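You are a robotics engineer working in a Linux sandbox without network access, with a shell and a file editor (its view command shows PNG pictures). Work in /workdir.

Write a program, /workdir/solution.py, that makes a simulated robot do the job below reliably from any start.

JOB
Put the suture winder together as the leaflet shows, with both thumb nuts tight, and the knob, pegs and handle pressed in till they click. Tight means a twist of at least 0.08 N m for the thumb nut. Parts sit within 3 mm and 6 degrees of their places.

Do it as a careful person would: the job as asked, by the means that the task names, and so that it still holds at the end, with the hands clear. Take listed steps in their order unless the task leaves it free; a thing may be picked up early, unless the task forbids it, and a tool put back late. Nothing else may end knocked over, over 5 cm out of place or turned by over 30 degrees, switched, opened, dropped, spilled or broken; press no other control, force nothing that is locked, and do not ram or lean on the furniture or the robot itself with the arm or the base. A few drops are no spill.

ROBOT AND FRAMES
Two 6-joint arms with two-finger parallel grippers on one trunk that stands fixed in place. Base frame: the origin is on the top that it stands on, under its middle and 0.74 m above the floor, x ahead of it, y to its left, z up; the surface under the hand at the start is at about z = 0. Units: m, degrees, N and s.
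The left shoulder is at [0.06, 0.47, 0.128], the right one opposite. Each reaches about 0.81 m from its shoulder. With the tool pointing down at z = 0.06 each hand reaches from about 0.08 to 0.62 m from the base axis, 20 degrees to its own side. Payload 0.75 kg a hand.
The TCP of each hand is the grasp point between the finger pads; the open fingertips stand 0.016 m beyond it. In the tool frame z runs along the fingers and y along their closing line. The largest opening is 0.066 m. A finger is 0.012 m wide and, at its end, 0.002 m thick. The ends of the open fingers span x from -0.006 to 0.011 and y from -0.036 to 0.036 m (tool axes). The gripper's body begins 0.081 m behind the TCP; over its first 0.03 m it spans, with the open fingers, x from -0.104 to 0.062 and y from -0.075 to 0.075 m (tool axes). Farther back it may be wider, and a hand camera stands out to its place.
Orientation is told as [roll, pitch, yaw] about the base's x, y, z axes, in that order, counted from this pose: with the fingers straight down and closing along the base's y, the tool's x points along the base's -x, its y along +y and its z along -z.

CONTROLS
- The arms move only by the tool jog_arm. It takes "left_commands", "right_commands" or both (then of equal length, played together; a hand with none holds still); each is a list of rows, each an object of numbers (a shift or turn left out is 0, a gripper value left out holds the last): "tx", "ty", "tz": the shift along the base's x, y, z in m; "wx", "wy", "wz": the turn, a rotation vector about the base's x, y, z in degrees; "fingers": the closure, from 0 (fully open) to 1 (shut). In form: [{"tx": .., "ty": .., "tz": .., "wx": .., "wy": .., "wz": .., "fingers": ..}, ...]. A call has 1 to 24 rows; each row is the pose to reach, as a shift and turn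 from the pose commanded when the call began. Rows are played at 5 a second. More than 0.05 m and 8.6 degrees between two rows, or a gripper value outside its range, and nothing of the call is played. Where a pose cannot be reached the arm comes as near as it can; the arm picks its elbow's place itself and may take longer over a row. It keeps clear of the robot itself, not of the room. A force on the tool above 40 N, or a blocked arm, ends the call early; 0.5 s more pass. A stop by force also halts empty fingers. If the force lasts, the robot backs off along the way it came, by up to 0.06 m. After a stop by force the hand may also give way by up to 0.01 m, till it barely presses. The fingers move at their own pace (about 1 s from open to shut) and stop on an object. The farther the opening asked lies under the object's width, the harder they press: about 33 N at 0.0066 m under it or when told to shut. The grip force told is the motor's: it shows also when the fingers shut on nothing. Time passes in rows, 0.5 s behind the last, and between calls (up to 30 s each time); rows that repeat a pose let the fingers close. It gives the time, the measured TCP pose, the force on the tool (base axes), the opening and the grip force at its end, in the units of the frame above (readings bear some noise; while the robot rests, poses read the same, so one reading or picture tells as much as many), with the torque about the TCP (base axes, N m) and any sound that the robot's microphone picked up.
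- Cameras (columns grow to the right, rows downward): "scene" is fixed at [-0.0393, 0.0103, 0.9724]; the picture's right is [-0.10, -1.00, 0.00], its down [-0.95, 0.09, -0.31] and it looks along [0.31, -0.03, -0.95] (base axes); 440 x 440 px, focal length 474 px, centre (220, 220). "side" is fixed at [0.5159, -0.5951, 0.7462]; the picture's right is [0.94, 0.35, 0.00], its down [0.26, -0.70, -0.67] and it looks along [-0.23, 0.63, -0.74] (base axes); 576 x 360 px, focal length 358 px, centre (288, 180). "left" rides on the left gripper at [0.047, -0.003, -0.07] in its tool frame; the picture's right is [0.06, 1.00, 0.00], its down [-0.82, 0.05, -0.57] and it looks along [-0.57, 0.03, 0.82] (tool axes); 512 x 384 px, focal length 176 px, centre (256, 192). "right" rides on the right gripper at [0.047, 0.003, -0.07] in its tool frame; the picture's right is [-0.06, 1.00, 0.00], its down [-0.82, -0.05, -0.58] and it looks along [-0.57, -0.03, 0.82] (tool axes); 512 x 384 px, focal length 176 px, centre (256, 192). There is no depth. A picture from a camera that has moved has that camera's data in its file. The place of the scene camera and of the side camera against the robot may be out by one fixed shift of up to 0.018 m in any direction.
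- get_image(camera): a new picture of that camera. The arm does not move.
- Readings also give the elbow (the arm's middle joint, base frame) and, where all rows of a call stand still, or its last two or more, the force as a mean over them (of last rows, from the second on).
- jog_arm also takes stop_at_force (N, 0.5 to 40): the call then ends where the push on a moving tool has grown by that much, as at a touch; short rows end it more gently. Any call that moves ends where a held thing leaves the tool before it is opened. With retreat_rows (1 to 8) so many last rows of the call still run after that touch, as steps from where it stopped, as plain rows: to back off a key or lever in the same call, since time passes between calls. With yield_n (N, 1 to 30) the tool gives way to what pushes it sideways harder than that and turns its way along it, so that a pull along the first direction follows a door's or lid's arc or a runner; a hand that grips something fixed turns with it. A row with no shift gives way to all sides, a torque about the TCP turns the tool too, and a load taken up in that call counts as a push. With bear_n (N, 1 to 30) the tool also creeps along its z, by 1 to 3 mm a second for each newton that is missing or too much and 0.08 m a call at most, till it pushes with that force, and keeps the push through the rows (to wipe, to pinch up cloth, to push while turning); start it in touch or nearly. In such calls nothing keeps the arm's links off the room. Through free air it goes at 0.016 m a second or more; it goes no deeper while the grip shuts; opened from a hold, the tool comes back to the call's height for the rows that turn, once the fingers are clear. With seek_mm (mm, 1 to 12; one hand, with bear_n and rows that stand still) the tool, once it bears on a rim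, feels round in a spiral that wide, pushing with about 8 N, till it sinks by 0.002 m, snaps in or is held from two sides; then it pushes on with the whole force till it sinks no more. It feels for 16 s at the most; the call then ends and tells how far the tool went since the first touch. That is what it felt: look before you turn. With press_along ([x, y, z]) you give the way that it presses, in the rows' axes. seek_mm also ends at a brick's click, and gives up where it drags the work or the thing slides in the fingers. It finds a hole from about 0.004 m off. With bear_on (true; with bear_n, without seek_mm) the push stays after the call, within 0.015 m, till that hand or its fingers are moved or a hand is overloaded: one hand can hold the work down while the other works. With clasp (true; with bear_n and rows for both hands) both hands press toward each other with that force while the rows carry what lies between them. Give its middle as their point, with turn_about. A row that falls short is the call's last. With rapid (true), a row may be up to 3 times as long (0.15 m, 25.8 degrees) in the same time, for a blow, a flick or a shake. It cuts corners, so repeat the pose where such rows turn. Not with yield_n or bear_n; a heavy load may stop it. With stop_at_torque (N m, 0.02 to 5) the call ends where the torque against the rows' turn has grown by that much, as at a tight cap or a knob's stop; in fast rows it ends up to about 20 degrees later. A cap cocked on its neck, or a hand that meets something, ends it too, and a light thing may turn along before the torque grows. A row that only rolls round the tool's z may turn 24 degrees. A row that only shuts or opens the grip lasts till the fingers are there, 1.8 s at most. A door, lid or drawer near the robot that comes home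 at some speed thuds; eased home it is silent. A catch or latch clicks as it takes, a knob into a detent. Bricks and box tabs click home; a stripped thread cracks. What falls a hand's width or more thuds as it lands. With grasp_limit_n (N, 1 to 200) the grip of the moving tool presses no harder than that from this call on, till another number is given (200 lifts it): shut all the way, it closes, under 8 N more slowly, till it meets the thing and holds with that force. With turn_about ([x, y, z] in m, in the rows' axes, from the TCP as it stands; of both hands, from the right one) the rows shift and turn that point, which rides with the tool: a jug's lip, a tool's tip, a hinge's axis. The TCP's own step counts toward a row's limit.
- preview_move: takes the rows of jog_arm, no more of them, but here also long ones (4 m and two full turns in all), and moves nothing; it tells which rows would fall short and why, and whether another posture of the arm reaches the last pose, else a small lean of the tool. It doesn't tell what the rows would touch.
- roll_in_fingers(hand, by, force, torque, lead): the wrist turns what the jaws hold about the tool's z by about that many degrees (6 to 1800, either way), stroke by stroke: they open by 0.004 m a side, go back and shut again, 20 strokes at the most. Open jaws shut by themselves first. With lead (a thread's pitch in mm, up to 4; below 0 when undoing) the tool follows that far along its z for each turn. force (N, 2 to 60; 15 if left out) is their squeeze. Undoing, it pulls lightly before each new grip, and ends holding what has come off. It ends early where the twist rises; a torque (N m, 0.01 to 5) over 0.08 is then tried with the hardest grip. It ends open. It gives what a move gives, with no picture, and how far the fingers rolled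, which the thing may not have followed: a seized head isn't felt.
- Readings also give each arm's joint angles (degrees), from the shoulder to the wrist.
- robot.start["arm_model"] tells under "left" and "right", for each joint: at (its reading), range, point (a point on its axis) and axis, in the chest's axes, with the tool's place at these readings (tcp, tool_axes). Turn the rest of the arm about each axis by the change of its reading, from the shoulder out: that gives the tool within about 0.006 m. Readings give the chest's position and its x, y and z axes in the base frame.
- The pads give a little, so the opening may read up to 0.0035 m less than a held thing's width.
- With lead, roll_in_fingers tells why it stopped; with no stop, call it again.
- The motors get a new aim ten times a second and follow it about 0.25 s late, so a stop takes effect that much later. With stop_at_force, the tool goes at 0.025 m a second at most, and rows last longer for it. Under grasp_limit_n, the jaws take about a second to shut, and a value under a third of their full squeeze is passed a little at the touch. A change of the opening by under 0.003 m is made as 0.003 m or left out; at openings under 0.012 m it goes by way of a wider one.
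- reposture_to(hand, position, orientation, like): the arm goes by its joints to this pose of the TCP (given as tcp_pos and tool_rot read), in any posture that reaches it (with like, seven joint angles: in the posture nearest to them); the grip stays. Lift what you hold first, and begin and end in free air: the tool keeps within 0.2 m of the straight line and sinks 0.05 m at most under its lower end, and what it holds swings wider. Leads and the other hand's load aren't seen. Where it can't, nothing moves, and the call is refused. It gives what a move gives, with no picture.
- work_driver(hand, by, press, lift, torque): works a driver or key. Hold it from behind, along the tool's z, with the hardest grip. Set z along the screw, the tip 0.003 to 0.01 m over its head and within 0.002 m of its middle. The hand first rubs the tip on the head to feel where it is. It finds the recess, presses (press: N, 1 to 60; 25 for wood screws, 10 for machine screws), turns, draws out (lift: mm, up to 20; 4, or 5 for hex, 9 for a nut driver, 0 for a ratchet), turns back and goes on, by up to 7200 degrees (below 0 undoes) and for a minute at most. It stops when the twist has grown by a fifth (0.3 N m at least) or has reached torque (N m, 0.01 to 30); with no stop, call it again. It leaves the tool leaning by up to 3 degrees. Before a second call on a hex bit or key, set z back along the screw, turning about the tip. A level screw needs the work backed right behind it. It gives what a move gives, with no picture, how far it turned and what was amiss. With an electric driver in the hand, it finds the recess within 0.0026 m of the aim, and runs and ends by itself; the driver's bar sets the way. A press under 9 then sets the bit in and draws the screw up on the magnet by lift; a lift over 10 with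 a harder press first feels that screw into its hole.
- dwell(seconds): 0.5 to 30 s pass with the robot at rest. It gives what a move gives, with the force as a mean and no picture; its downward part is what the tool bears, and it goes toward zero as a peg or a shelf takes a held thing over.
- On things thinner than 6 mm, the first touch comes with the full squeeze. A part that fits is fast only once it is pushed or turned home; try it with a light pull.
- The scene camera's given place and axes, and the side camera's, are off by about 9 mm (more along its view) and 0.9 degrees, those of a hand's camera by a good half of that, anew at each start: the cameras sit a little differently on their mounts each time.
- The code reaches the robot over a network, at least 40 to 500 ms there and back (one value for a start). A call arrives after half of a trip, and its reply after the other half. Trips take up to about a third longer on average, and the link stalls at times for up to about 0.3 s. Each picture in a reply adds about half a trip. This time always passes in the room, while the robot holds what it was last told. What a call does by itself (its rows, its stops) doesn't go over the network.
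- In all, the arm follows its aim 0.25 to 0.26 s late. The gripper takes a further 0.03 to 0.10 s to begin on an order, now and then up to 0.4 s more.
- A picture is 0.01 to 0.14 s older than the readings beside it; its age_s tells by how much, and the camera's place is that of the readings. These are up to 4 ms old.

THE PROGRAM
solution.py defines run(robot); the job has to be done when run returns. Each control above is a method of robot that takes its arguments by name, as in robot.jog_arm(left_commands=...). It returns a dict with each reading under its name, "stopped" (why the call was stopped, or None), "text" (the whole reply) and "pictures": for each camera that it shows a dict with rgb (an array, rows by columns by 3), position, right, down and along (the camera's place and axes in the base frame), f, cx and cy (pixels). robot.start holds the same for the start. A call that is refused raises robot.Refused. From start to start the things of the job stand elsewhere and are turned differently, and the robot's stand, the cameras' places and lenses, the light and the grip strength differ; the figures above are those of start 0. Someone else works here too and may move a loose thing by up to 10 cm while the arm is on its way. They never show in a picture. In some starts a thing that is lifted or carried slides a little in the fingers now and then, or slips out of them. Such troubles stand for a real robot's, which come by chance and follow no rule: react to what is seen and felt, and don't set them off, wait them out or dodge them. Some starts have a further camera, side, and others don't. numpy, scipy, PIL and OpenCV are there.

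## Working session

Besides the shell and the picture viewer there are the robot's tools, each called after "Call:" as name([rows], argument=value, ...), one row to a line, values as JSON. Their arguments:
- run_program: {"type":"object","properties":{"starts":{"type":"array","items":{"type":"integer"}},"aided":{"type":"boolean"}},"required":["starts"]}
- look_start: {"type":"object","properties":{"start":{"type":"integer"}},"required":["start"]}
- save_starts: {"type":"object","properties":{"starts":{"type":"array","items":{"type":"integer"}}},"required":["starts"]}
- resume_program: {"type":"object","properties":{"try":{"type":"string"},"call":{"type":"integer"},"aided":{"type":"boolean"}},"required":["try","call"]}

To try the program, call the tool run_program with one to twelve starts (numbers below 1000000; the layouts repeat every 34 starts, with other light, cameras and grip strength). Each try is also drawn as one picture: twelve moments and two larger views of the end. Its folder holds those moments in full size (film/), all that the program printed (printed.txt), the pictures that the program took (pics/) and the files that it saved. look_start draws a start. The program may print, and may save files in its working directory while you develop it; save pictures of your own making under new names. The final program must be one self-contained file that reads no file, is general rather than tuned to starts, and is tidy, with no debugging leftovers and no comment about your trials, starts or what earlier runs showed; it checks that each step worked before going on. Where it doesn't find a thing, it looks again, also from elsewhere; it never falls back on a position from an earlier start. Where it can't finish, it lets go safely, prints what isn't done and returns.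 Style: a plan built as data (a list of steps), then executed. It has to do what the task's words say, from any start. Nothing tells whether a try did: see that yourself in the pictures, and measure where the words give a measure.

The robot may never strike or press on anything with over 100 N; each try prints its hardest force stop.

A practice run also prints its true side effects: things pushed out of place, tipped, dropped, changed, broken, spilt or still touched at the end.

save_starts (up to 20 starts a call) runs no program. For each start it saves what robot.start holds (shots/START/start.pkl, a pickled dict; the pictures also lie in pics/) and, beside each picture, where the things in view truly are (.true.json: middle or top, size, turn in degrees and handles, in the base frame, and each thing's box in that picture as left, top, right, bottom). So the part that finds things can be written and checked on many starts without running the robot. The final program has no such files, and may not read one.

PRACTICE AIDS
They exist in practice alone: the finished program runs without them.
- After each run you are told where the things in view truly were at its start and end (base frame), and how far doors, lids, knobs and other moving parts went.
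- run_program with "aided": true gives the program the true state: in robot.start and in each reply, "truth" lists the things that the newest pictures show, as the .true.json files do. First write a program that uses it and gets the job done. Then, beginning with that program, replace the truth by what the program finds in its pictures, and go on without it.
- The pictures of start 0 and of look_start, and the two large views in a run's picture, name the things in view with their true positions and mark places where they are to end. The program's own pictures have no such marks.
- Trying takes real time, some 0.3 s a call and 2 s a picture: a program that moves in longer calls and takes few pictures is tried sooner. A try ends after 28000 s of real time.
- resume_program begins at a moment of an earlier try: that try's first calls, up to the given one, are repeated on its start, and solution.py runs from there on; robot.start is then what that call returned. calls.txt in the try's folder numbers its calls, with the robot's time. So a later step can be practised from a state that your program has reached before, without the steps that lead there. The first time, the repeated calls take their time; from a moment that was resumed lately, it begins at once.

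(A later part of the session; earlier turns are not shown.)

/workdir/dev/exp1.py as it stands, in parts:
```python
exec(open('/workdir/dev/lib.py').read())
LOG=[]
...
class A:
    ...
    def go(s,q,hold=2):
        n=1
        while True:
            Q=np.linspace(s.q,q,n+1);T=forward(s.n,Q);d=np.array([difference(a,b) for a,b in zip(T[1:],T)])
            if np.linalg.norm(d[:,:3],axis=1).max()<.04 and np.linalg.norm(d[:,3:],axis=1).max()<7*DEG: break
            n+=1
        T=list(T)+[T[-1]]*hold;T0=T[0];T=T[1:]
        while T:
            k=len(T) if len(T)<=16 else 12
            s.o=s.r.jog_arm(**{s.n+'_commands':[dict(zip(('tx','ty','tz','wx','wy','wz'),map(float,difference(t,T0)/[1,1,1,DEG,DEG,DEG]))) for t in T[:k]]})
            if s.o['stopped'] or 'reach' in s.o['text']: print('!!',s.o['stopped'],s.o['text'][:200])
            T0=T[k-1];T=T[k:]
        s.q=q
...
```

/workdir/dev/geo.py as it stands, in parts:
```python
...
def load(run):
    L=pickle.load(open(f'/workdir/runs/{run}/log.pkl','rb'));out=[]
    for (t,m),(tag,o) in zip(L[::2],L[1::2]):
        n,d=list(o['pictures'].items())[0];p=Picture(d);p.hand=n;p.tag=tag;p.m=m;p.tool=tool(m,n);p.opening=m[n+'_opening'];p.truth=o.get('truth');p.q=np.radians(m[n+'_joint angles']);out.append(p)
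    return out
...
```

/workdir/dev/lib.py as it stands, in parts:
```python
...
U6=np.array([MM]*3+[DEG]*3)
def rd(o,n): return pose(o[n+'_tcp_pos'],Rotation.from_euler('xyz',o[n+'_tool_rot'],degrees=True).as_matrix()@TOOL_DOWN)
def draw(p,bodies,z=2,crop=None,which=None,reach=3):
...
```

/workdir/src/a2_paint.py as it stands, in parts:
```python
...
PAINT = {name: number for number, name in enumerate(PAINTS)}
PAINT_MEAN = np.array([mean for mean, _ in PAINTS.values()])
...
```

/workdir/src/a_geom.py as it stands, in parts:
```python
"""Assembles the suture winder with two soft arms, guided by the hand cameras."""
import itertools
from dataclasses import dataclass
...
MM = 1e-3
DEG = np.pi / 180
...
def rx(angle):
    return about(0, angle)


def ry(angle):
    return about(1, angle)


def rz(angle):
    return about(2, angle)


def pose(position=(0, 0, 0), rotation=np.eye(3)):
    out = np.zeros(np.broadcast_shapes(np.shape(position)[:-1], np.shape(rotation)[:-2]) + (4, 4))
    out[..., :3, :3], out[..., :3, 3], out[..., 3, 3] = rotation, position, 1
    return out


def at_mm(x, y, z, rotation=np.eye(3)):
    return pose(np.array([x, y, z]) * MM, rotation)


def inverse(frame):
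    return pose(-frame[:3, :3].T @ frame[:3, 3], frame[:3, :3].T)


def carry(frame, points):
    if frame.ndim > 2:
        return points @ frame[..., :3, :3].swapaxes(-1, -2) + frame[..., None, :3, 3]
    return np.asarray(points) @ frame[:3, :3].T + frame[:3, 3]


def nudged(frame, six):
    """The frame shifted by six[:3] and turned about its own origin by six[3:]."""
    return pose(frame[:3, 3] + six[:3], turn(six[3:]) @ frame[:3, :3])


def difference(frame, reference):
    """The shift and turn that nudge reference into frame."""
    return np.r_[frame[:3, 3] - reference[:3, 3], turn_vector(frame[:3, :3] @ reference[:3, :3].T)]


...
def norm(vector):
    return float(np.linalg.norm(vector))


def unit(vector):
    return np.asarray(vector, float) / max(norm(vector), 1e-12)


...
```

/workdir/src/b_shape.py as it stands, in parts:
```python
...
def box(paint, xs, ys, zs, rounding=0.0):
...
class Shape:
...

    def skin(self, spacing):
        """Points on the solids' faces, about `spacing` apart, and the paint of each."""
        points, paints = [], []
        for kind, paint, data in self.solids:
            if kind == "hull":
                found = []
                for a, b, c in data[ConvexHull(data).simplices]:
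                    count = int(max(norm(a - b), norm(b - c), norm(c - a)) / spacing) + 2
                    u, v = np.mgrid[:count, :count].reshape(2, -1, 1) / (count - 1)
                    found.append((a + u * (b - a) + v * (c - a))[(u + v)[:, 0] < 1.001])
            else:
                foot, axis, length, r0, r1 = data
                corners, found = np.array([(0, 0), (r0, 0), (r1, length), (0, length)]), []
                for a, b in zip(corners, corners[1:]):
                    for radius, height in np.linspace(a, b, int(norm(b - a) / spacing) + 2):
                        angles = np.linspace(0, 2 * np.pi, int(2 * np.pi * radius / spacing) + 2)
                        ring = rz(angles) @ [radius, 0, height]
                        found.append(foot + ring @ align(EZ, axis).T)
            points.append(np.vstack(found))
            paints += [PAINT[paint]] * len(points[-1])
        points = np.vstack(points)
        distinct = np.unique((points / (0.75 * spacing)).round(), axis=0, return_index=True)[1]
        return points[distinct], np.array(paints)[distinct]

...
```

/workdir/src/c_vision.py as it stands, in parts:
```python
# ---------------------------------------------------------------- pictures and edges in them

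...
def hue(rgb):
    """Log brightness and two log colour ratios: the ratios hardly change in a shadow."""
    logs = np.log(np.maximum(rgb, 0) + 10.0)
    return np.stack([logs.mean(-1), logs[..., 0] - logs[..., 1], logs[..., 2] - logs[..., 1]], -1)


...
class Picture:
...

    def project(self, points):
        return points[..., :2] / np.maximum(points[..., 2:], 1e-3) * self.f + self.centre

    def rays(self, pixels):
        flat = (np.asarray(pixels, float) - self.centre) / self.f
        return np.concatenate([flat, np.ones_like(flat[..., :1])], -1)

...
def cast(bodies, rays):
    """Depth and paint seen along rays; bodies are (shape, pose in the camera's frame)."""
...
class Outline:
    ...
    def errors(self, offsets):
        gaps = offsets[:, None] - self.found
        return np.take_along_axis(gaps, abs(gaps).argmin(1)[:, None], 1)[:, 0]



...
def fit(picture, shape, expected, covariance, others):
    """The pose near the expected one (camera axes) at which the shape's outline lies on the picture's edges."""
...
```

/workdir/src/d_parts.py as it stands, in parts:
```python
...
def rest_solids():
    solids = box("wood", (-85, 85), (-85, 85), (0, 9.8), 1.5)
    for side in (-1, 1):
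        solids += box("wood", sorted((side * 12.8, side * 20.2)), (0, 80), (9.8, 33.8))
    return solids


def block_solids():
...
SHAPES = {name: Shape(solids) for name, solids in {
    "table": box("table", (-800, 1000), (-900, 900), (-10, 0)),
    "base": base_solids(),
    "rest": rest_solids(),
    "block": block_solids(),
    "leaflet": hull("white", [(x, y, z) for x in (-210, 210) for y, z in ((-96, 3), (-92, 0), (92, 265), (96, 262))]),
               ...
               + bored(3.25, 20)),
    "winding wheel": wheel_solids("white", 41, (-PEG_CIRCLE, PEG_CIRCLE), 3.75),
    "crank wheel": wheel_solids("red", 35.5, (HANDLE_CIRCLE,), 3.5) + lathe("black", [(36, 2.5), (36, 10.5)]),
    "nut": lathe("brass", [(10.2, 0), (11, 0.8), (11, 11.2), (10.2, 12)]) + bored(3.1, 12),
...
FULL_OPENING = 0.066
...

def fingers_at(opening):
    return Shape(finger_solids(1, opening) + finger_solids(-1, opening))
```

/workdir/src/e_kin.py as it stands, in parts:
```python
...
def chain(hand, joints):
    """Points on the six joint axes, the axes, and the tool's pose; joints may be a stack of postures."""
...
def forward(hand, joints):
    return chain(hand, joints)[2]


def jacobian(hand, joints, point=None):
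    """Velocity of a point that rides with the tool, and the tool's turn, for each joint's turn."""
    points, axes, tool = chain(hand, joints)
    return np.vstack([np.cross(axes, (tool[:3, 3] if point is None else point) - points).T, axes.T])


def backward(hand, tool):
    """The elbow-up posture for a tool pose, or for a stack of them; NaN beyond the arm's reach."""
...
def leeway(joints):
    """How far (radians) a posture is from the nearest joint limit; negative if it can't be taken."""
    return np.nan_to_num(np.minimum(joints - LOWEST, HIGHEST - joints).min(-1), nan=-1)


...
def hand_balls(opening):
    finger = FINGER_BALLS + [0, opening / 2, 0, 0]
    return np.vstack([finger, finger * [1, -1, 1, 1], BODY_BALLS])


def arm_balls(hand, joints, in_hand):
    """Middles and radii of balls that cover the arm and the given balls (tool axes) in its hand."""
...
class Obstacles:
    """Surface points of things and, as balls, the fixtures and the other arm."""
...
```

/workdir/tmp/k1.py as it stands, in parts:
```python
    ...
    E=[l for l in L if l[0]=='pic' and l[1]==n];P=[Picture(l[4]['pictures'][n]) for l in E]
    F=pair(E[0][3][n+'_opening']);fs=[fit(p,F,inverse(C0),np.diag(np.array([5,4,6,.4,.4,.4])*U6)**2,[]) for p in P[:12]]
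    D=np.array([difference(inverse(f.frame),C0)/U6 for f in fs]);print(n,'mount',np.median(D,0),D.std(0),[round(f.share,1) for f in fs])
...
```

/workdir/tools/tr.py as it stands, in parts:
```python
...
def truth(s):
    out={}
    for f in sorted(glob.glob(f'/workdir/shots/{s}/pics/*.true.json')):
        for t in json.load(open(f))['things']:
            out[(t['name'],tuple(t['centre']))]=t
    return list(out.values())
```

View /workdir/tmp/a.png

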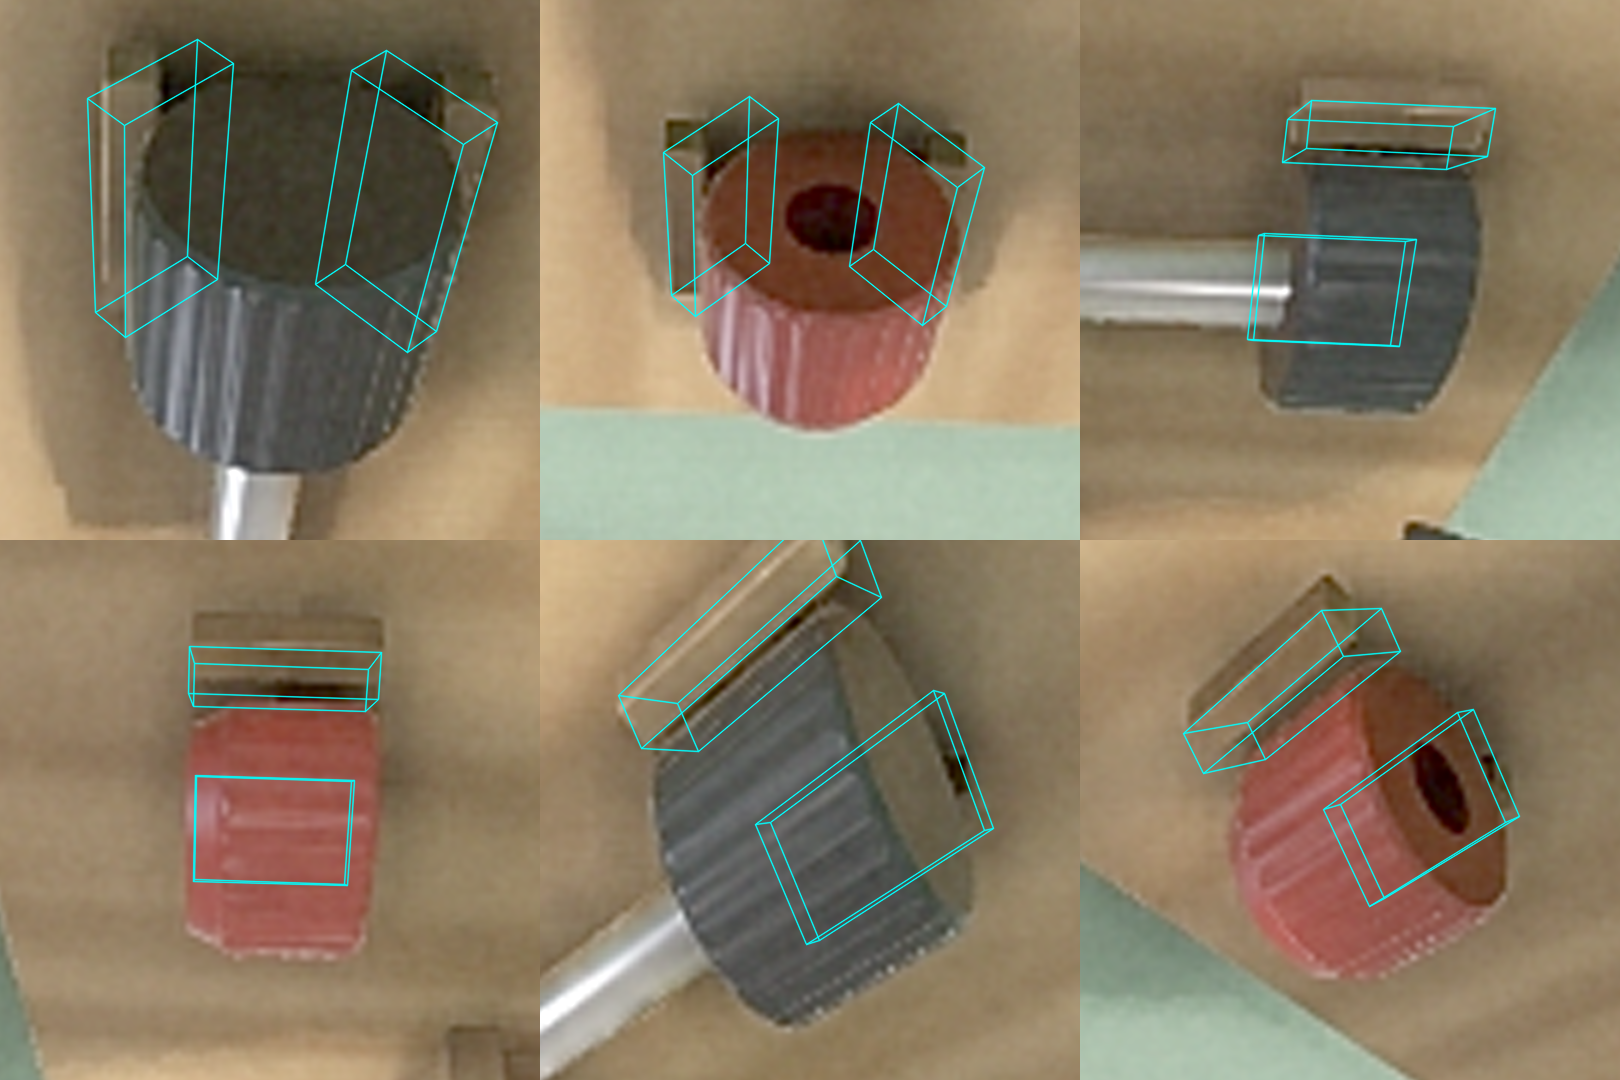

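```bash
cd /workdir; python - <<'E'
s=open('src/d_parts.py').read()
s=s.replace('''(0, 80), (9.8, 33.8))
''','''(0, 80), (9.8, 33.8))
        for xs, y in (((-60, -44), -50), ((40, 58), -49)):
            solids += box("wood", xs, sorted((y + side * 11, y + side * 15.5)), (9.8, 14.8))
''')
open('src/d_parts.py','w').write(s)
s=open('src/b_shape.py').read()
s=s.replace('''    def skin(self, spacing):
''','''    @functools.cache
    def skin(self, spacing):
''')
open('src/b_shape.py','w').write(s)
s=open('src/a_geom.py').read()
s=s.replace('import itertools','import functools\nimport itertools')
s+='''

def crossing(vector):
    """The matrix that takes the cross product with a vector."""
    return np.cross(np.eye(3), vector)


def both(rotation):
    """Turns the shift and the turn of a nudge alike."""
    return np.kron(np.eye(2), rotation)


def spread_of(shift, tilt):
    """Covariance of a nudge from its spreads in mm and degrees, each one number or one for each axis."""
    return np.diag(np.r_[np.broadcast_to(shift, 3) * MM, np.broadcast_to(tilt, 3) * DEG] ** 2)
'''
open('src/a_geom.py','w').write(s)
E
cat > src/f_belief.py <<'E'


# ---------------------------------------------------------------- where everything is believed to be

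class Belief:
    """A Kalman filter over the arms' joint errors, the cameras' mounts and the things' poses."""

    def __init__(self):
        self.unknowns, self.covariance = [], np.zeros((0, 0))

    def add(self, unknown, covariance):
        unknown.slot = slice(len(self.covariance), len(self.covariance) + 6)
        self.unknowns.append(unknown)
        self.covariance = np.pad(self.covariance, (0, 6))
        self.reset(unknown, covariance)

    def reset(self, unknown, covariance, kept=0.0):
        """Scales down what is known of one unknown and adds new doubt."""
        self.covariance[unknown.slot] *= kept
        self.covariance[:, unknown.slot] *= kept
        self.covariance[unknown.slot, unknown.slot] += covariance

    def sensitivity(self, node, viewer):
        """Change of a node's pose in the viewer's axes with every unknown."""
        origin = node.frame()[:3, 3]
        return both(viewer.frame()[:3, :3].T) @ (node.motion(origin) - viewer.motion(origin))

    def doubt(self, node, viewer):
        slopes = self.sensitivity(node, viewer)
        return slopes @ self.covariance @ slopes.T

    def update(self, node, viewer, found):
        slopes = self.sensitivity(node, viewer)
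        shared = self.covariance @ slopes.T
        gain = shared @ np.linalg.inv(np.eye(6) + found.information @ (slopes @ shared + spread_of(0.1, 0.05)))
        self.covariance -= gain @ found.information @ shared.T
        self.covariance = (self.covariance + self.covariance.T) / 2
        step = gain @ found.pull
        for unknown in self.unknowns:
            unknown.correct(step[unknown.slot])


class JointErrors:
    def __init__(self, belief, covariance):
        self.angles = np.zeros(6)
        belief.add(self, covariance)

    def correct(self, step):
        self.angles += step


class Node:
    """A pose relative to a parent: another node, an arm's tool, or None for the robot's base frame."""

    def __init__(self, belief, parent, local, covariance):
        self.belief, self.parent, self.local = belief, parent, local
        belief.add(self, covariance)

    def parent_frame(self):
        return self.parent.frame() if self.parent else np.eye(4)

    def frame(self):
        return self.parent_frame() @ self.local

    def correct(self, step):
        self.local = nudged(self.local, step)

    def motion(self, point):
        """Shift of a point that rides with this node, and the node's turn, for each unknown."""
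        out = self.parent.motion(point) if self.parent else np.zeros((6, len(self.belief.covariance)))
        lever = np.eye(6)
        lever[:3, 3:] = -crossing(point - self.frame()[:3, 3])
        out[:, self.slot] += lever @ both(self.parent_frame()[:3, :3])
        return out


class Thing(Node):
    def __init__(self, belief, name, kind):
        super().__init__(belief, None, np.eye(4), np.zeros((6, 6)))
        self.name, self.kind, self.known = name, kind, False

    @property
    def shape(self):
        return SHAPES[self.kind]

    def middle(self):
        return carry(self.frame(), self.shape.middle)

    def put(self, parent, frame, covariance):
        """Takes the thing to be at frame and to go with parent; the doubt is in the parent's axes."""
        self.parent, self.known = parent, True
        self.local = inverse(self.parent_frame()) @ frame
        self.belief.reset(self, np.zeros((6, 6)))
        self.loosen(covariance)

    def loosen(self, covariance):
        """Adds doubt about the thing's middle and about its turn round that."""
        lever = np.eye(6)
        lever[:3, 3:] = crossing(self.local[:3, :3] @ self.shape.middle)
        self.belief.reset(self, lever @ covariance @ lever.T, kept=1.0)

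    def points(self):
        return carry(self.frame(), self.shape.skin(0.008 if self.kind == "leaflet" else 0.003)[0])
E
cat > src/g_arm.py <<'E'


# ---------------------------------------------------------------- moving an arm

ROW_KEYS = ("tx", "ty", "tz", "wx", "wy", "wz")
JOINT_ERRORS = np.diag(np.radians([1.0, 0.8, 0.8, 2.0, 2.0, 2.0]) ** 2)
JOINT_PLAY = np.diag(np.radians([0.05, 0.05, 0.07, 0.1, 0.1, 0.07]) ** 2)
STIFFNESS = np.array([60.0, 200.0, 200.0, 12.0, 40.0, 10.0])


class Trouble(Exception):
    """A step didn't work out; the text says how."""


def read_pose(reply, hand):
    rotation = Rotation.from_euler("xyz", reply[hand + "_tool_rot"], degrees=True).as_matrix()
    return pose(reply[hand + "_tcp_pos"], rotation @ TOOL_DOWN)


def usual_lags(hand, joints):
    """How far each joint's aim must lead it to turn it backward and forward, against friction and weight."""
    points, _, tool = chain(hand, joints)
    reach = np.hypot(*(0.4 * points[2] + 0.35 * points[4] + 0.25 * tool[:3, 3] - SHOULDERS[hand])[:2])
    return np.radians([[-0.2, -0.9 - 5.2 * reach, -0.85, -0.2, -0.2, -0.25], [0.2, -0.3, 0.0, 0.2, 0.1, 0.25]])


class Arm:
    """One arm: what it reads, what it was told, and where its tool truly is."""

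    def __init__(self, robot, hand, belief):
        self.robot, self.hand, self.belief = robot, hand, belief
        self.errors, self.play = JointErrors(belief, JOINT_ERRORS), JointErrors(belief, JOINT_PLAY)
        self.joints = self.aim = backward(hand, read_pose(robot.start, hand))
        self.opening = robot.start[hand + "_opening"]
        self.told_mount = inverse(read_pose(robot.start, hand)) @ Picture(robot.start["pictures"][hand]).told
        self.camera = Node(belief, self, self.told_mount, spread_of((5, 4, 6), 0.35))
        self.fingers = Node(belief, self, np.eye(4), np.zeros((6, 6)))
        self.extra_lags = np.zeros((2, 6))
        self.gains = np.ones(3)
        self.held = None
        self.heard = ""

    def posture(self):
        """The true joint angles."""
        return self.joints + self.errors.angles + self.play.angles

    def frame(self):
        return forward(self.hand, self.posture())

    def motion(self, point):
        out = np.zeros((6, len(self.belief.covariance)))
        out[:, self.errors.slot] = out[:, self.play.slot] = jacobian(self.hand, self.posture(), point)
        return out

    def balls(self, opening=None):
        """Balls, in tool axes, that cover the hand and what it holds."""
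        balls = hand_balls(self.opening if opening is None else opening)
        if self.held:
            points = carry(self.held.local, self.held.shape.skin(0.008)[0])
            balls = np.vstack([balls, np.c_[points, np.full(len(points), 0.002)]])
        return balls

    def moved_to(self, joints):
        kept = np.exp(-abs(joints - self.joints).sum() / (25 * DEG) - 0.05)
        self.play.angles *= kept
        self.belief.reset(self.play, (1 - kept ** 2) * JOINT_PLAY, kept)
        self.joints = joints

    def read(self, reply):
        joints = backward(self.hand, read_pose(reply, self.hand))
        self.moved_to(joints)
        self.opening = reply[self.hand + "_opening"]
        self.force = np.array(reply.get(self.hand + "_mean force", reply[self.hand + "_force"]))
        self.reply = reply

    def take_aim(self, aim):
        """Sets the command outright, after calls that shift it by an amount they don't tell."""
        tool = forward(self.hand, aim)
        angles = Rotation.from_matrix(tool[:3, :3] @ TOOL_DOWN).as_euler("xyz", degrees=True)
        self.read(self.robot.reposture_to(hand=self.hand, position=tool[:3, 3].tolist(), orientation=angles.tolist()))
        self.aim = aim

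    def rows(self, aims, opening=None):
        start = forward(self.hand, self.aim)
        rows = [dict(zip(ROW_KEYS, (difference(tool, start) / np.repeat([1, DEG], 3)).tolist()))
                for tool in forward(self.hand, aims)]
        if opening is not None:
            for row in rows:
                row["fingers"] = float(np.clip(1 - opening / FULL_OPENING, 0, 1))
        return rows

    def paced(self, aims, pace):
        """Aims along the way through the given ones, with no more than `pace` metres of travel for each row."""
        way = np.vstack([self.aim, aims])
        fine = np.vstack([np.linspace(a, b, 12, endpoint=False) for a, b in zip(way, way[1:])] + [way[-1]])
        tools = forward(self.hand, fine)
        turns = Rotation.from_matrix(tools[1:, :3, :3] @ tools[:-1, :3, :3].swapaxes(1, 2)).magnitude()
        shifts = np.linalg.norm(np.diff(tools[:, :3, 3], axis=0), axis=1)
        run = np.r_[0, np.cumsum(np.maximum(shifts / pace, turns / (6.5 * DEG)) + 1e-9)]
        marks = np.linspace(0, run[-1], int(np.ceil(run[-1])) + 1)[1:]
        return np.stack([np.interp(marks, run, column) for column in fine.T], -1)

    def jog(self, aims, opening=None, **options):
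        """Plays one row for each aim."""
        while len(aims):
            count = len(aims) if len(aims) <= 16 else 13
            self.read(self.robot.jog_arm(**{self.hand + "_commands": self.rows(aims[:count], opening)}, **options))
            self.aim, aims = aims[count - 1], aims[count:]
            self.heard += self.reply["text"]
            if self.reply["stopped"]:
                self.aim = self.joints
                return False
        return True

    def aims_for(self, postures):
        """Aims that lead the joints through true postures, allowing for their lag."""
        joints = np.asarray(postures) - self.errors.angles - self.play.angles
        lag, aims = self.aim - self.joints, []
        for before, after in zip(np.vstack([self.joints, joints]), joints):
            low, high = usual_lags(self.hand, after) + self.extra_lags
            share = (abs(after - before) / (0.08 * DEG)).clip(0, 1) ** 2
            lag = lag + share * (np.where(after > before, high, low) - lag)
            aims.append(after + lag)
        return np.array(aims)

    def follow(self, postures, pace=0.04, opening=None, learn=True):
        """Moves through true postures in free air."""
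        start = self.posture()
        way = np.vstack([start, postures])
        way = np.vstack([np.linspace(a, b, 2 + int(abs(b - a).max() / (3 * DEG)))[1:] for a, b in zip(way, way[1:])])
        aims = self.paced(self.aims_for(way), pace)
        if not self.jog(np.vstack([aims, aims[-1]]), opening):
            raise Trouble(f"the {self.hand} arm was stopped: {self.reply['stopped']}")
        last_step = way[-1] - (way[-2] if len(way) > 1 else start)
        if learn:
            miss = (way[-1] - self.posture()).clip(-0.6 * DEG, 0.6 * DEG) * (abs(last_step) > 0.08 * DEG)
            self.extra_lags[(last_step > 0).astype(int), range(6)] += miss * [0.2, 0.6, 0.25, 0.1, 0.15, 0.1]
            self.extra_lags = self.extra_lags.clip(-1.5 * DEG, 1.5 * DEG)

    def line(self, goal, step=0.01):
        """True postures along the straight way from the tool's pose to goal."""
        start = self.frame()
        way = difference(goal, start)
        shares = np.linspace(0, 1, 2 + int(max(norm(way[:3]) / step, norm(way[3:]) / (3 * DEG))))[1:]
        postures = backward(self.hand, np.array([nudged(start, share * way) for share in shares]))
        if leeway(postures).min() < -8 * DEG or abs(np.diff(postures, axis=0, prepend=[self.posture()])).max() > 1:
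            raise Trouble(f"the {self.hand} arm can't go straight there")
        return postures

    def slide(self, goal, pace=0.02, **options):
        self.follow(self.line(goal), pace, **options)

    def set_fingers(self, opening, **options):
        self.jog(np.tile(self.aim, (2, 1)), opening, **options)
E
cat > src/h_world.py <<'E'


# ---------------------------------------------------------------- looking

THINGS = {"base": "base", "leaflet": "leaflet", "rest": "rest", "block": "block", "reel": "reel", "axle": "axle",
          "knob": "knob", "roller": "roller", "winding wheel": "winding wheel", "crank wheel": "crank wheel",
          "first nut": "nut", "second nut": "nut", "handle": "handle", "first peg": "peg", "second peg": "peg"}
LANDMARKS = ("base", "rest", "block")
ON_TABLE = spread_of((3, 3, 0.15), (0.05, 0.05, 3))


@dataclass
class Shot:
    """A hand camera's picture with the arm's state when it was taken."""
    arm: Arm
    picture: Picture
    joints: np.ndarray
    opening: float

    def eye(self):
        return forward(self.arm.hand, self.joints + self.arm.errors.angles + self.arm.play.angles) @ self.arm.camera.local


class World:
    def __init__(self, robot):
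        self.robot, self.belief = robot, Belief()
        self.arms = {hand: Arm(robot, hand, self.belief) for hand in SIDES}
        self.things = {name: Thing(self.belief, name, kind) for name, kind in THINGS.items()}

    def other(self, arm):
        return self.arms["left" if arm.hand == "right" else "right"]

    def known(self):
        return [thing for thing in self.things.values() if thing.known]

    def bodies(self, shot, without=()):
        """Everything that is expected in a picture, in the camera's frame."""
        view, other = inverse(shot.eye()), self.other(shot.arm)
        return ([(SHAPES["table"], view), (fingers_at(shot.opening), inverse(shot.arm.camera.local)),
                 (fingers_at(other.opening), view @ other.frame())]
                + [(thing.shape, view @ thing.frame()) for thing in self.known() if thing not in without])

    def shoot(self, arm):
        picture = Picture(self.robot.get_image(camera=arm.hand)["pictures"][arm.hand])
        arm.moved_to(backward(arm.hand, picture.told @ inverse(arm.told_mount)))
        shot = Shot(arm, picture, arm.joints, arm.opening)
        pixels = np.mgrid[8:picture.size[0]:12, 8:picture.size[1]:12].reshape(2, -1).T
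        depth, paint = cast(self.bodies(shot), picture.rays(pixels))
        colours = picture.smooth[pixels[:, 1], pixels[:, 0]][(paint == PAINT["table"]) & (depth < 0.6)]
        colours = colours[(abs(hue(colours) - PAINT_MEAN[PAINT["table"]]) < [0.8, 0.17, 0.17]).all(1)]
        if len(colours) > 60:
            arm.gains = TABLE_COLOUR / np.median(colours[colours[:, 1] >= np.median(colours[:, 1])], axis=0)
        picture.balance(arm.gains)
        return shot

    def measure(self, shot, thing, least_share=0.5):
        """Fits a thing's outline to the picture and, if it lies well on the edges, believes it."""
        camera = shot.arm.camera
        found = fit(shot.picture, thing.shape, inverse(shot.eye()) @ thing.frame(), self.belief.doubt(thing, camera),
                    self.bodies(shot, [thing]))
        if found is None or found.share < least_share:
            return None
        self.belief.update(thing, camera, found)
        return found

    def measure_fingers(self, shot):
        arm = shot.arm
        found = fit(shot.picture, fingers_at(shot.opening), inverse(arm.camera.local),
                    self.belief.doubt(arm.fingers, arm.camera), [])
        if found is None or found.share < 0.8:
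            return False
        self.belief.update(arm.fingers, arm.camera, found)
        return True

    # ------------------------------------------------------------ getting about

    def obstacles(self, arm, without=()):
        """What an arm must keep clear of; as long as the leaflet isn't found, that is all under its height."""
        points = [thing.points() for thing in self.known() if thing not in without and thing is not arm.held]
        if not self.things["leaflet"].known:
            points.append(np.mgrid[-0.5:0.8:0.02, -0.7:0.7:0.02, 0.275:0.28].reshape(3, -1).T)
        other = self.other(arm)
        middles, radii = arm_balls(other.hand, other.posture(), other.balls())
        small = radii < 0.011
        return Obstacles(np.vstack(points + [middles[small]]), np.c_[middles, radii + 0.012][~small])

    def route(self, arm, goal, obstacles):
        """Postures that take the arm to goal with room to spare, if need be by lifting it on the way."""
        start, balls = arm.posture(), arm.balls()

        def gaps(postures):
            return obstacles.gaps(*arm_balls(arm.hand, postures, balls), far=0.03)

        def raised(posture, angle):
            return (posture + np.array([0, -1, 0.15, 0, 0.3, 0]) * angle * DEG).clip(LOWEST, HIGHEST)

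        ends = gaps(np.array([start, goal]))
        for up, down in sorted(itertools.product((0, 8, 18, 32, 50), repeat=2), key=sum):
            corners = [start] + [raised(start, up)] * (up > 0) + [raised(goal, down)] * (down > 0) + [goal]
            way = np.vstack([np.linspace(a, b, 2 + int(abs((b - a) * [1, 1, 1, 0.5, 0.5, 0.3]).max() / (2 * DEG)))
                             for a, b in zip(corners, corners[1:])])
            tips = forward(arm.hand, way)[:, :3, 3]
            needed = np.minimum(0.025, (ends - 0.002 + 0.25 * cdist(tips, tips[[0, -1]])).min(1))
            if (gaps(way[::4]) >= needed[::4]).all() and (gaps(way) >= needed).all():
                return corners[1:]
        return None

    def travel(self, arm, goal, opening=None):
        """Takes the arm to a posture, after parking the other one if that is in the way."""
        way = self.route(arm, goal, self.obstacles(arm))
        if way is None:
            raise Trouble(f"there is no free way for the {arm.hand} arm")
        arm.follow(way, 0.03 if arm.held else 0.045, opening)

    def park(self, arm):
        goal = backward(arm.hand, at_mm(290, 440 * SIDES[arm.hand], 320, TOOL_DOWN))
        if abs(goal - arm.posture()).max() > 5 * DEG:
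            self.travel(arm, goal)

    def viewpoint(self, arm, point, distance, facing=None, lean=0.0):
        """A free posture from which the hand's camera sees a point, looking along `facing` if it can."""
        turns = rz(np.radians(np.arange(0, 360, 20)))
        leans = np.radians([0, 15, 30, 45])
        rotations = (turns[:, None, None] @ ry(leans)[:, None] @ turns.swapaxes(1, 2)[:, None, None]
                     @ turns @ TOOL_DOWN)
        rotations, tilts = rotations.reshape(-1, 3, 3), np.tile(np.repeat(leans, len(turns)), len(turns))
        sight = arm.camera.local[:3, 3] + distance * unit([-0.2, 0, 1])
        postures = backward(arm.hand, pose(point - rotations @ sight, rotations))
        if facing is None:
            costs = 0.2 * abs(postures - arm.posture()).sum(1)
        else:
            costs = np.linalg.norm(rotations[:, :2, 0] + [np.cos(facing), np.sin(facing)], axis=1)
        costs = costs + 2 * abs(tilts - lean)
        usable = np.flatnonzero(leeway(postures) > 4 * DEG)
        obstacles, order = self.obstacles(arm), usable[np.argsort(costs[usable])]
        for batch in np.array_split(order, len(order) // 12 + 1)[:20]:
            free = obstacles.gaps(*arm_balls(arm.hand, postures[batch], arm.balls()), far=0.03) > 0.02 if len(batch) else []
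            if np.any(free):
                return postures[batch[free][0]]
        return None
E
python - <<'E'
s=open('src/c_vision.py').read()
s=s.replace('''    def project(self''','''    def balance(self, gains):
        self.smooth = self.smooth * np.float32(gains)

    def project(self''')
open('src/c_vision.py','w').write(s)
s=open('src/a2_paint.py').read()
s+='TABLE_COLOUR = np.array([135.0, 172.0, 140.0])\n'
open('src/a2_paint.py','w').write(s)
s=open('src/d_parts.py').read()
s=s.replace('def fingers_at(','@functools.lru_cache(64)\ndef fingers_at(')
open('src/d_parts.py','w').write(s)
E
cat >> dev/lib.py <<'E'
KIND={'winder base':'base','yellow line reel':'reel','reel axle':'axle','guide roller':'roller','winding wheel':'winding wheel','crank wheel':'crank wheel','axle knob':'knob','thumb nut':'nut','winding peg':'peg','crank handle':'handle','peg block':'block','leaflet':'leaflet','spool rest':'rest'}
def true_frames(TR):
    """start poses from a truth list -> {name: frame}"""
    out={};rest=[t for t in TR if t['name']=='spool rest']
    for t in TR:
        k=KIND[t['name']];R=rz(t['yaw']*DEG)
        if k in('reel','axle','knob'): R=rz(rest[0]['yaw']*DEG)@ry((-90 if k=='axle' else 90)*DEG)
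        if k=='handle': R=R@rx(90*DEG)
        T=pose(t['centre']-R@SHAPES[k].middle,R)
        if k in('base','rest','block','leaflet'): T=pose((*t['centre'][:2],0),R)
        out[[n for n in THINGS if THINGS[n]==k and n not in out][0]]=T
    return out
E
cat > solution.py <<'E'
exec(open('/workdir/dev/lib.py').read())
def run(robot):
    s=int(os.getcwd().split('start')[-1])%34
    w=World(robot);LOG=[];TF=true_frames(truth(s))
    def pic(a,tag):
        sh=w.shoot(a);LOG.append((tag,a.hand,sh.joints,sh.opening,sh.picture.rgb.astype(np.uint8),sh.picture.told,sh.picture.f));return sh
    for a in w.arms.values():
        a.take_aim(backward(a.hand,at_mm(*(a.frame()[:2,3]/MM),330,TOOL_DOWN)))
    for a in w.arms.values(): w.park(a)
    for a in w.arms.values():
        sg=SIDES[a.hand]
        for x,y,f in ((.52,.27,0),(.30,.27,0),(.08,.25,0),(.15,.02,-90),(.42,.02,-90)):
            q=w.viewpoint(a,np.array([x,y*sg,0]),.42,f*sg*DEG)
            if q is None: print('none',a.hand,x,y);continue
            w.travel(a,q);pic(a,'survey')
        w.park(a)
    for n,T in TF.items(): w.things[n].put(None,T,spread_of((.5,.5,.1),(.05,.05,.5)))
    for a in w.arms.values():
        sg=SIDES[a.hand];e=[]
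        for k,(f,lean) in enumerate(((-90,0),(0,30),(170,15),(60,30))):
            q=w.viewpoint(a,w.things['base'].middle(),.25,f*sg*DEG,lean*DEG)
            if q is None: print('none',a.hand,f);continue
            w.travel(a,q);sh=pic(a,'base');ok=w.measure_fingers(sh);r=w.measure(sh,w.things['base']);e.append((int(ok),r and round(r.share,2)))
        for n,t in w.things.items():
            if n in('base','leaflet','rest','second peg') or t.middle()[1]*sg<0: continue
            q=w.viewpoint(a,t.middle(),.14,None,15*DEG)
            if q is None: print('none',n);continue
            w.travel(a,q);sh=pic(a,n);r=w.measure(sh,t);e.append((n[:7],r and round(r.share,2)))
        print(a.hand,e,a.errors.angles/DEG)
        w.park(a)
    pickle.dump(dict(log=LOG,frames={n:t.frame() for n,t in w.things.items() if t.known},cal={n:(a.errors.angles,a.camera.local,a.told_mount) for n,a in w.arms.items()},start=robot.start),open('log.pkl','wb'))
E
cat > dev/fake.py <<'E'
# kinematic stand-in robot for catching plain bugs offline
class Fake:
    class Refused(Exception): pass
    def __init__(s,k):
        s.start=pickle.load(open(f'/workdir/shots/{k}/start.pkl','rb'));s.T={n:rd(s.start,n) for n in SIDES};s.op={n:.066 for n in SIDES};s.C={n:inverse(s.T[n])@Picture(s.start['pictures'][n]).told for n in SIDES};s.calls=0
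    def rep(s):
        o={'stopped':None,'text':''};s.calls+=1
        for n,T in s.T.items(): o.update({n+'_tcp_pos':T[:3,3],n+'_tool_rot':Rotation.from_matrix(T[:3,:3]@TOOL_DOWN).as_euler('xyz',degrees=True),n+'_opening':s.op[n],n+'_force':[0,0,0]})
        return o
    def reposture_to(s,hand,position,orientation): s.T[hand]=pose(position,Rotation.from_euler('xyz',orientation,degrees=True).as_matrix()@TOOL_DOWN);return s.rep()
    def jog_arm(s,**k):
        for n in SIDES:
            if n+'_commands' in k:
                R=k[n+'_commands'];D=np.array([[0]*6]+[[r.get(x,0) for x in ROW_KEYS] for r in R]);d=np.diff(D,axis=0)
                assert len(R)<=24 and np.linalg.norm(d[:,:3],axis=1).max()<=.05 and np.linalg.norm(d[:,3:],axis=1).max()<=8.6,d
                s.T[n]=nudged(s.T[n],D[-1]*np.repeat([1,DEG],3));s.op[n]=.066*(1-R[-1].get('fingers',1-s.op[n]/.066))
        return s.rep()
    def get_image(s,camera):
        E=s.T[camera]@s.C[camera];return {'pictures':{camera:{**s.start['pictures'][camera],'position':E[:3,3],'right':E[:3,0],'down':E[:3,1],'along':E[:3,2]}}}
E
mkdir -p tmp/x_start24; cd tmp/x_start24; time python -c "
exec(open('/workdir/solution.py').read());exec(open('/workdir/dev/fake.py').read());r=Fake(24);run(r);print(r.calls)"
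```

```text
numpy/linalg/_linalg.py:2431: RuntimeWarning: invalid value encountered in det
  r = _umath_linalg.det(a, signature=signature)
Traceback (most recent call last):
  File "<string>", line 2, in <module>
    exec(open('/workdir/solution.py').read());exec(open('/workdir/dev/fake.py').read());r=Fake(24);run(r);print(r.calls)
                                                                                                   ~~~^^^
  File "<string>", line 8, in run
  File "/workdir/src/g_arm.py", line 79, in take_aim
    angles = Rotation.from_matrix(tool[:3, :3] @ TOOL_DOWN).as_euler("xyz", degrees=True)
             ~~~~~~~~~~~~~~~~~~~~^^^^^^^^^^^^^^^^^^^^^^^^^^
  File "scipy/spatial/transform/_rotation.pyx", line 1159, in scipy.spatial.transform._rotation.Rotation.from_matrix
numpy.linalg.LinAlgError: SVD did not converge

real	0m0.400s
user	0m0.547s
sys	0m0.027s
```

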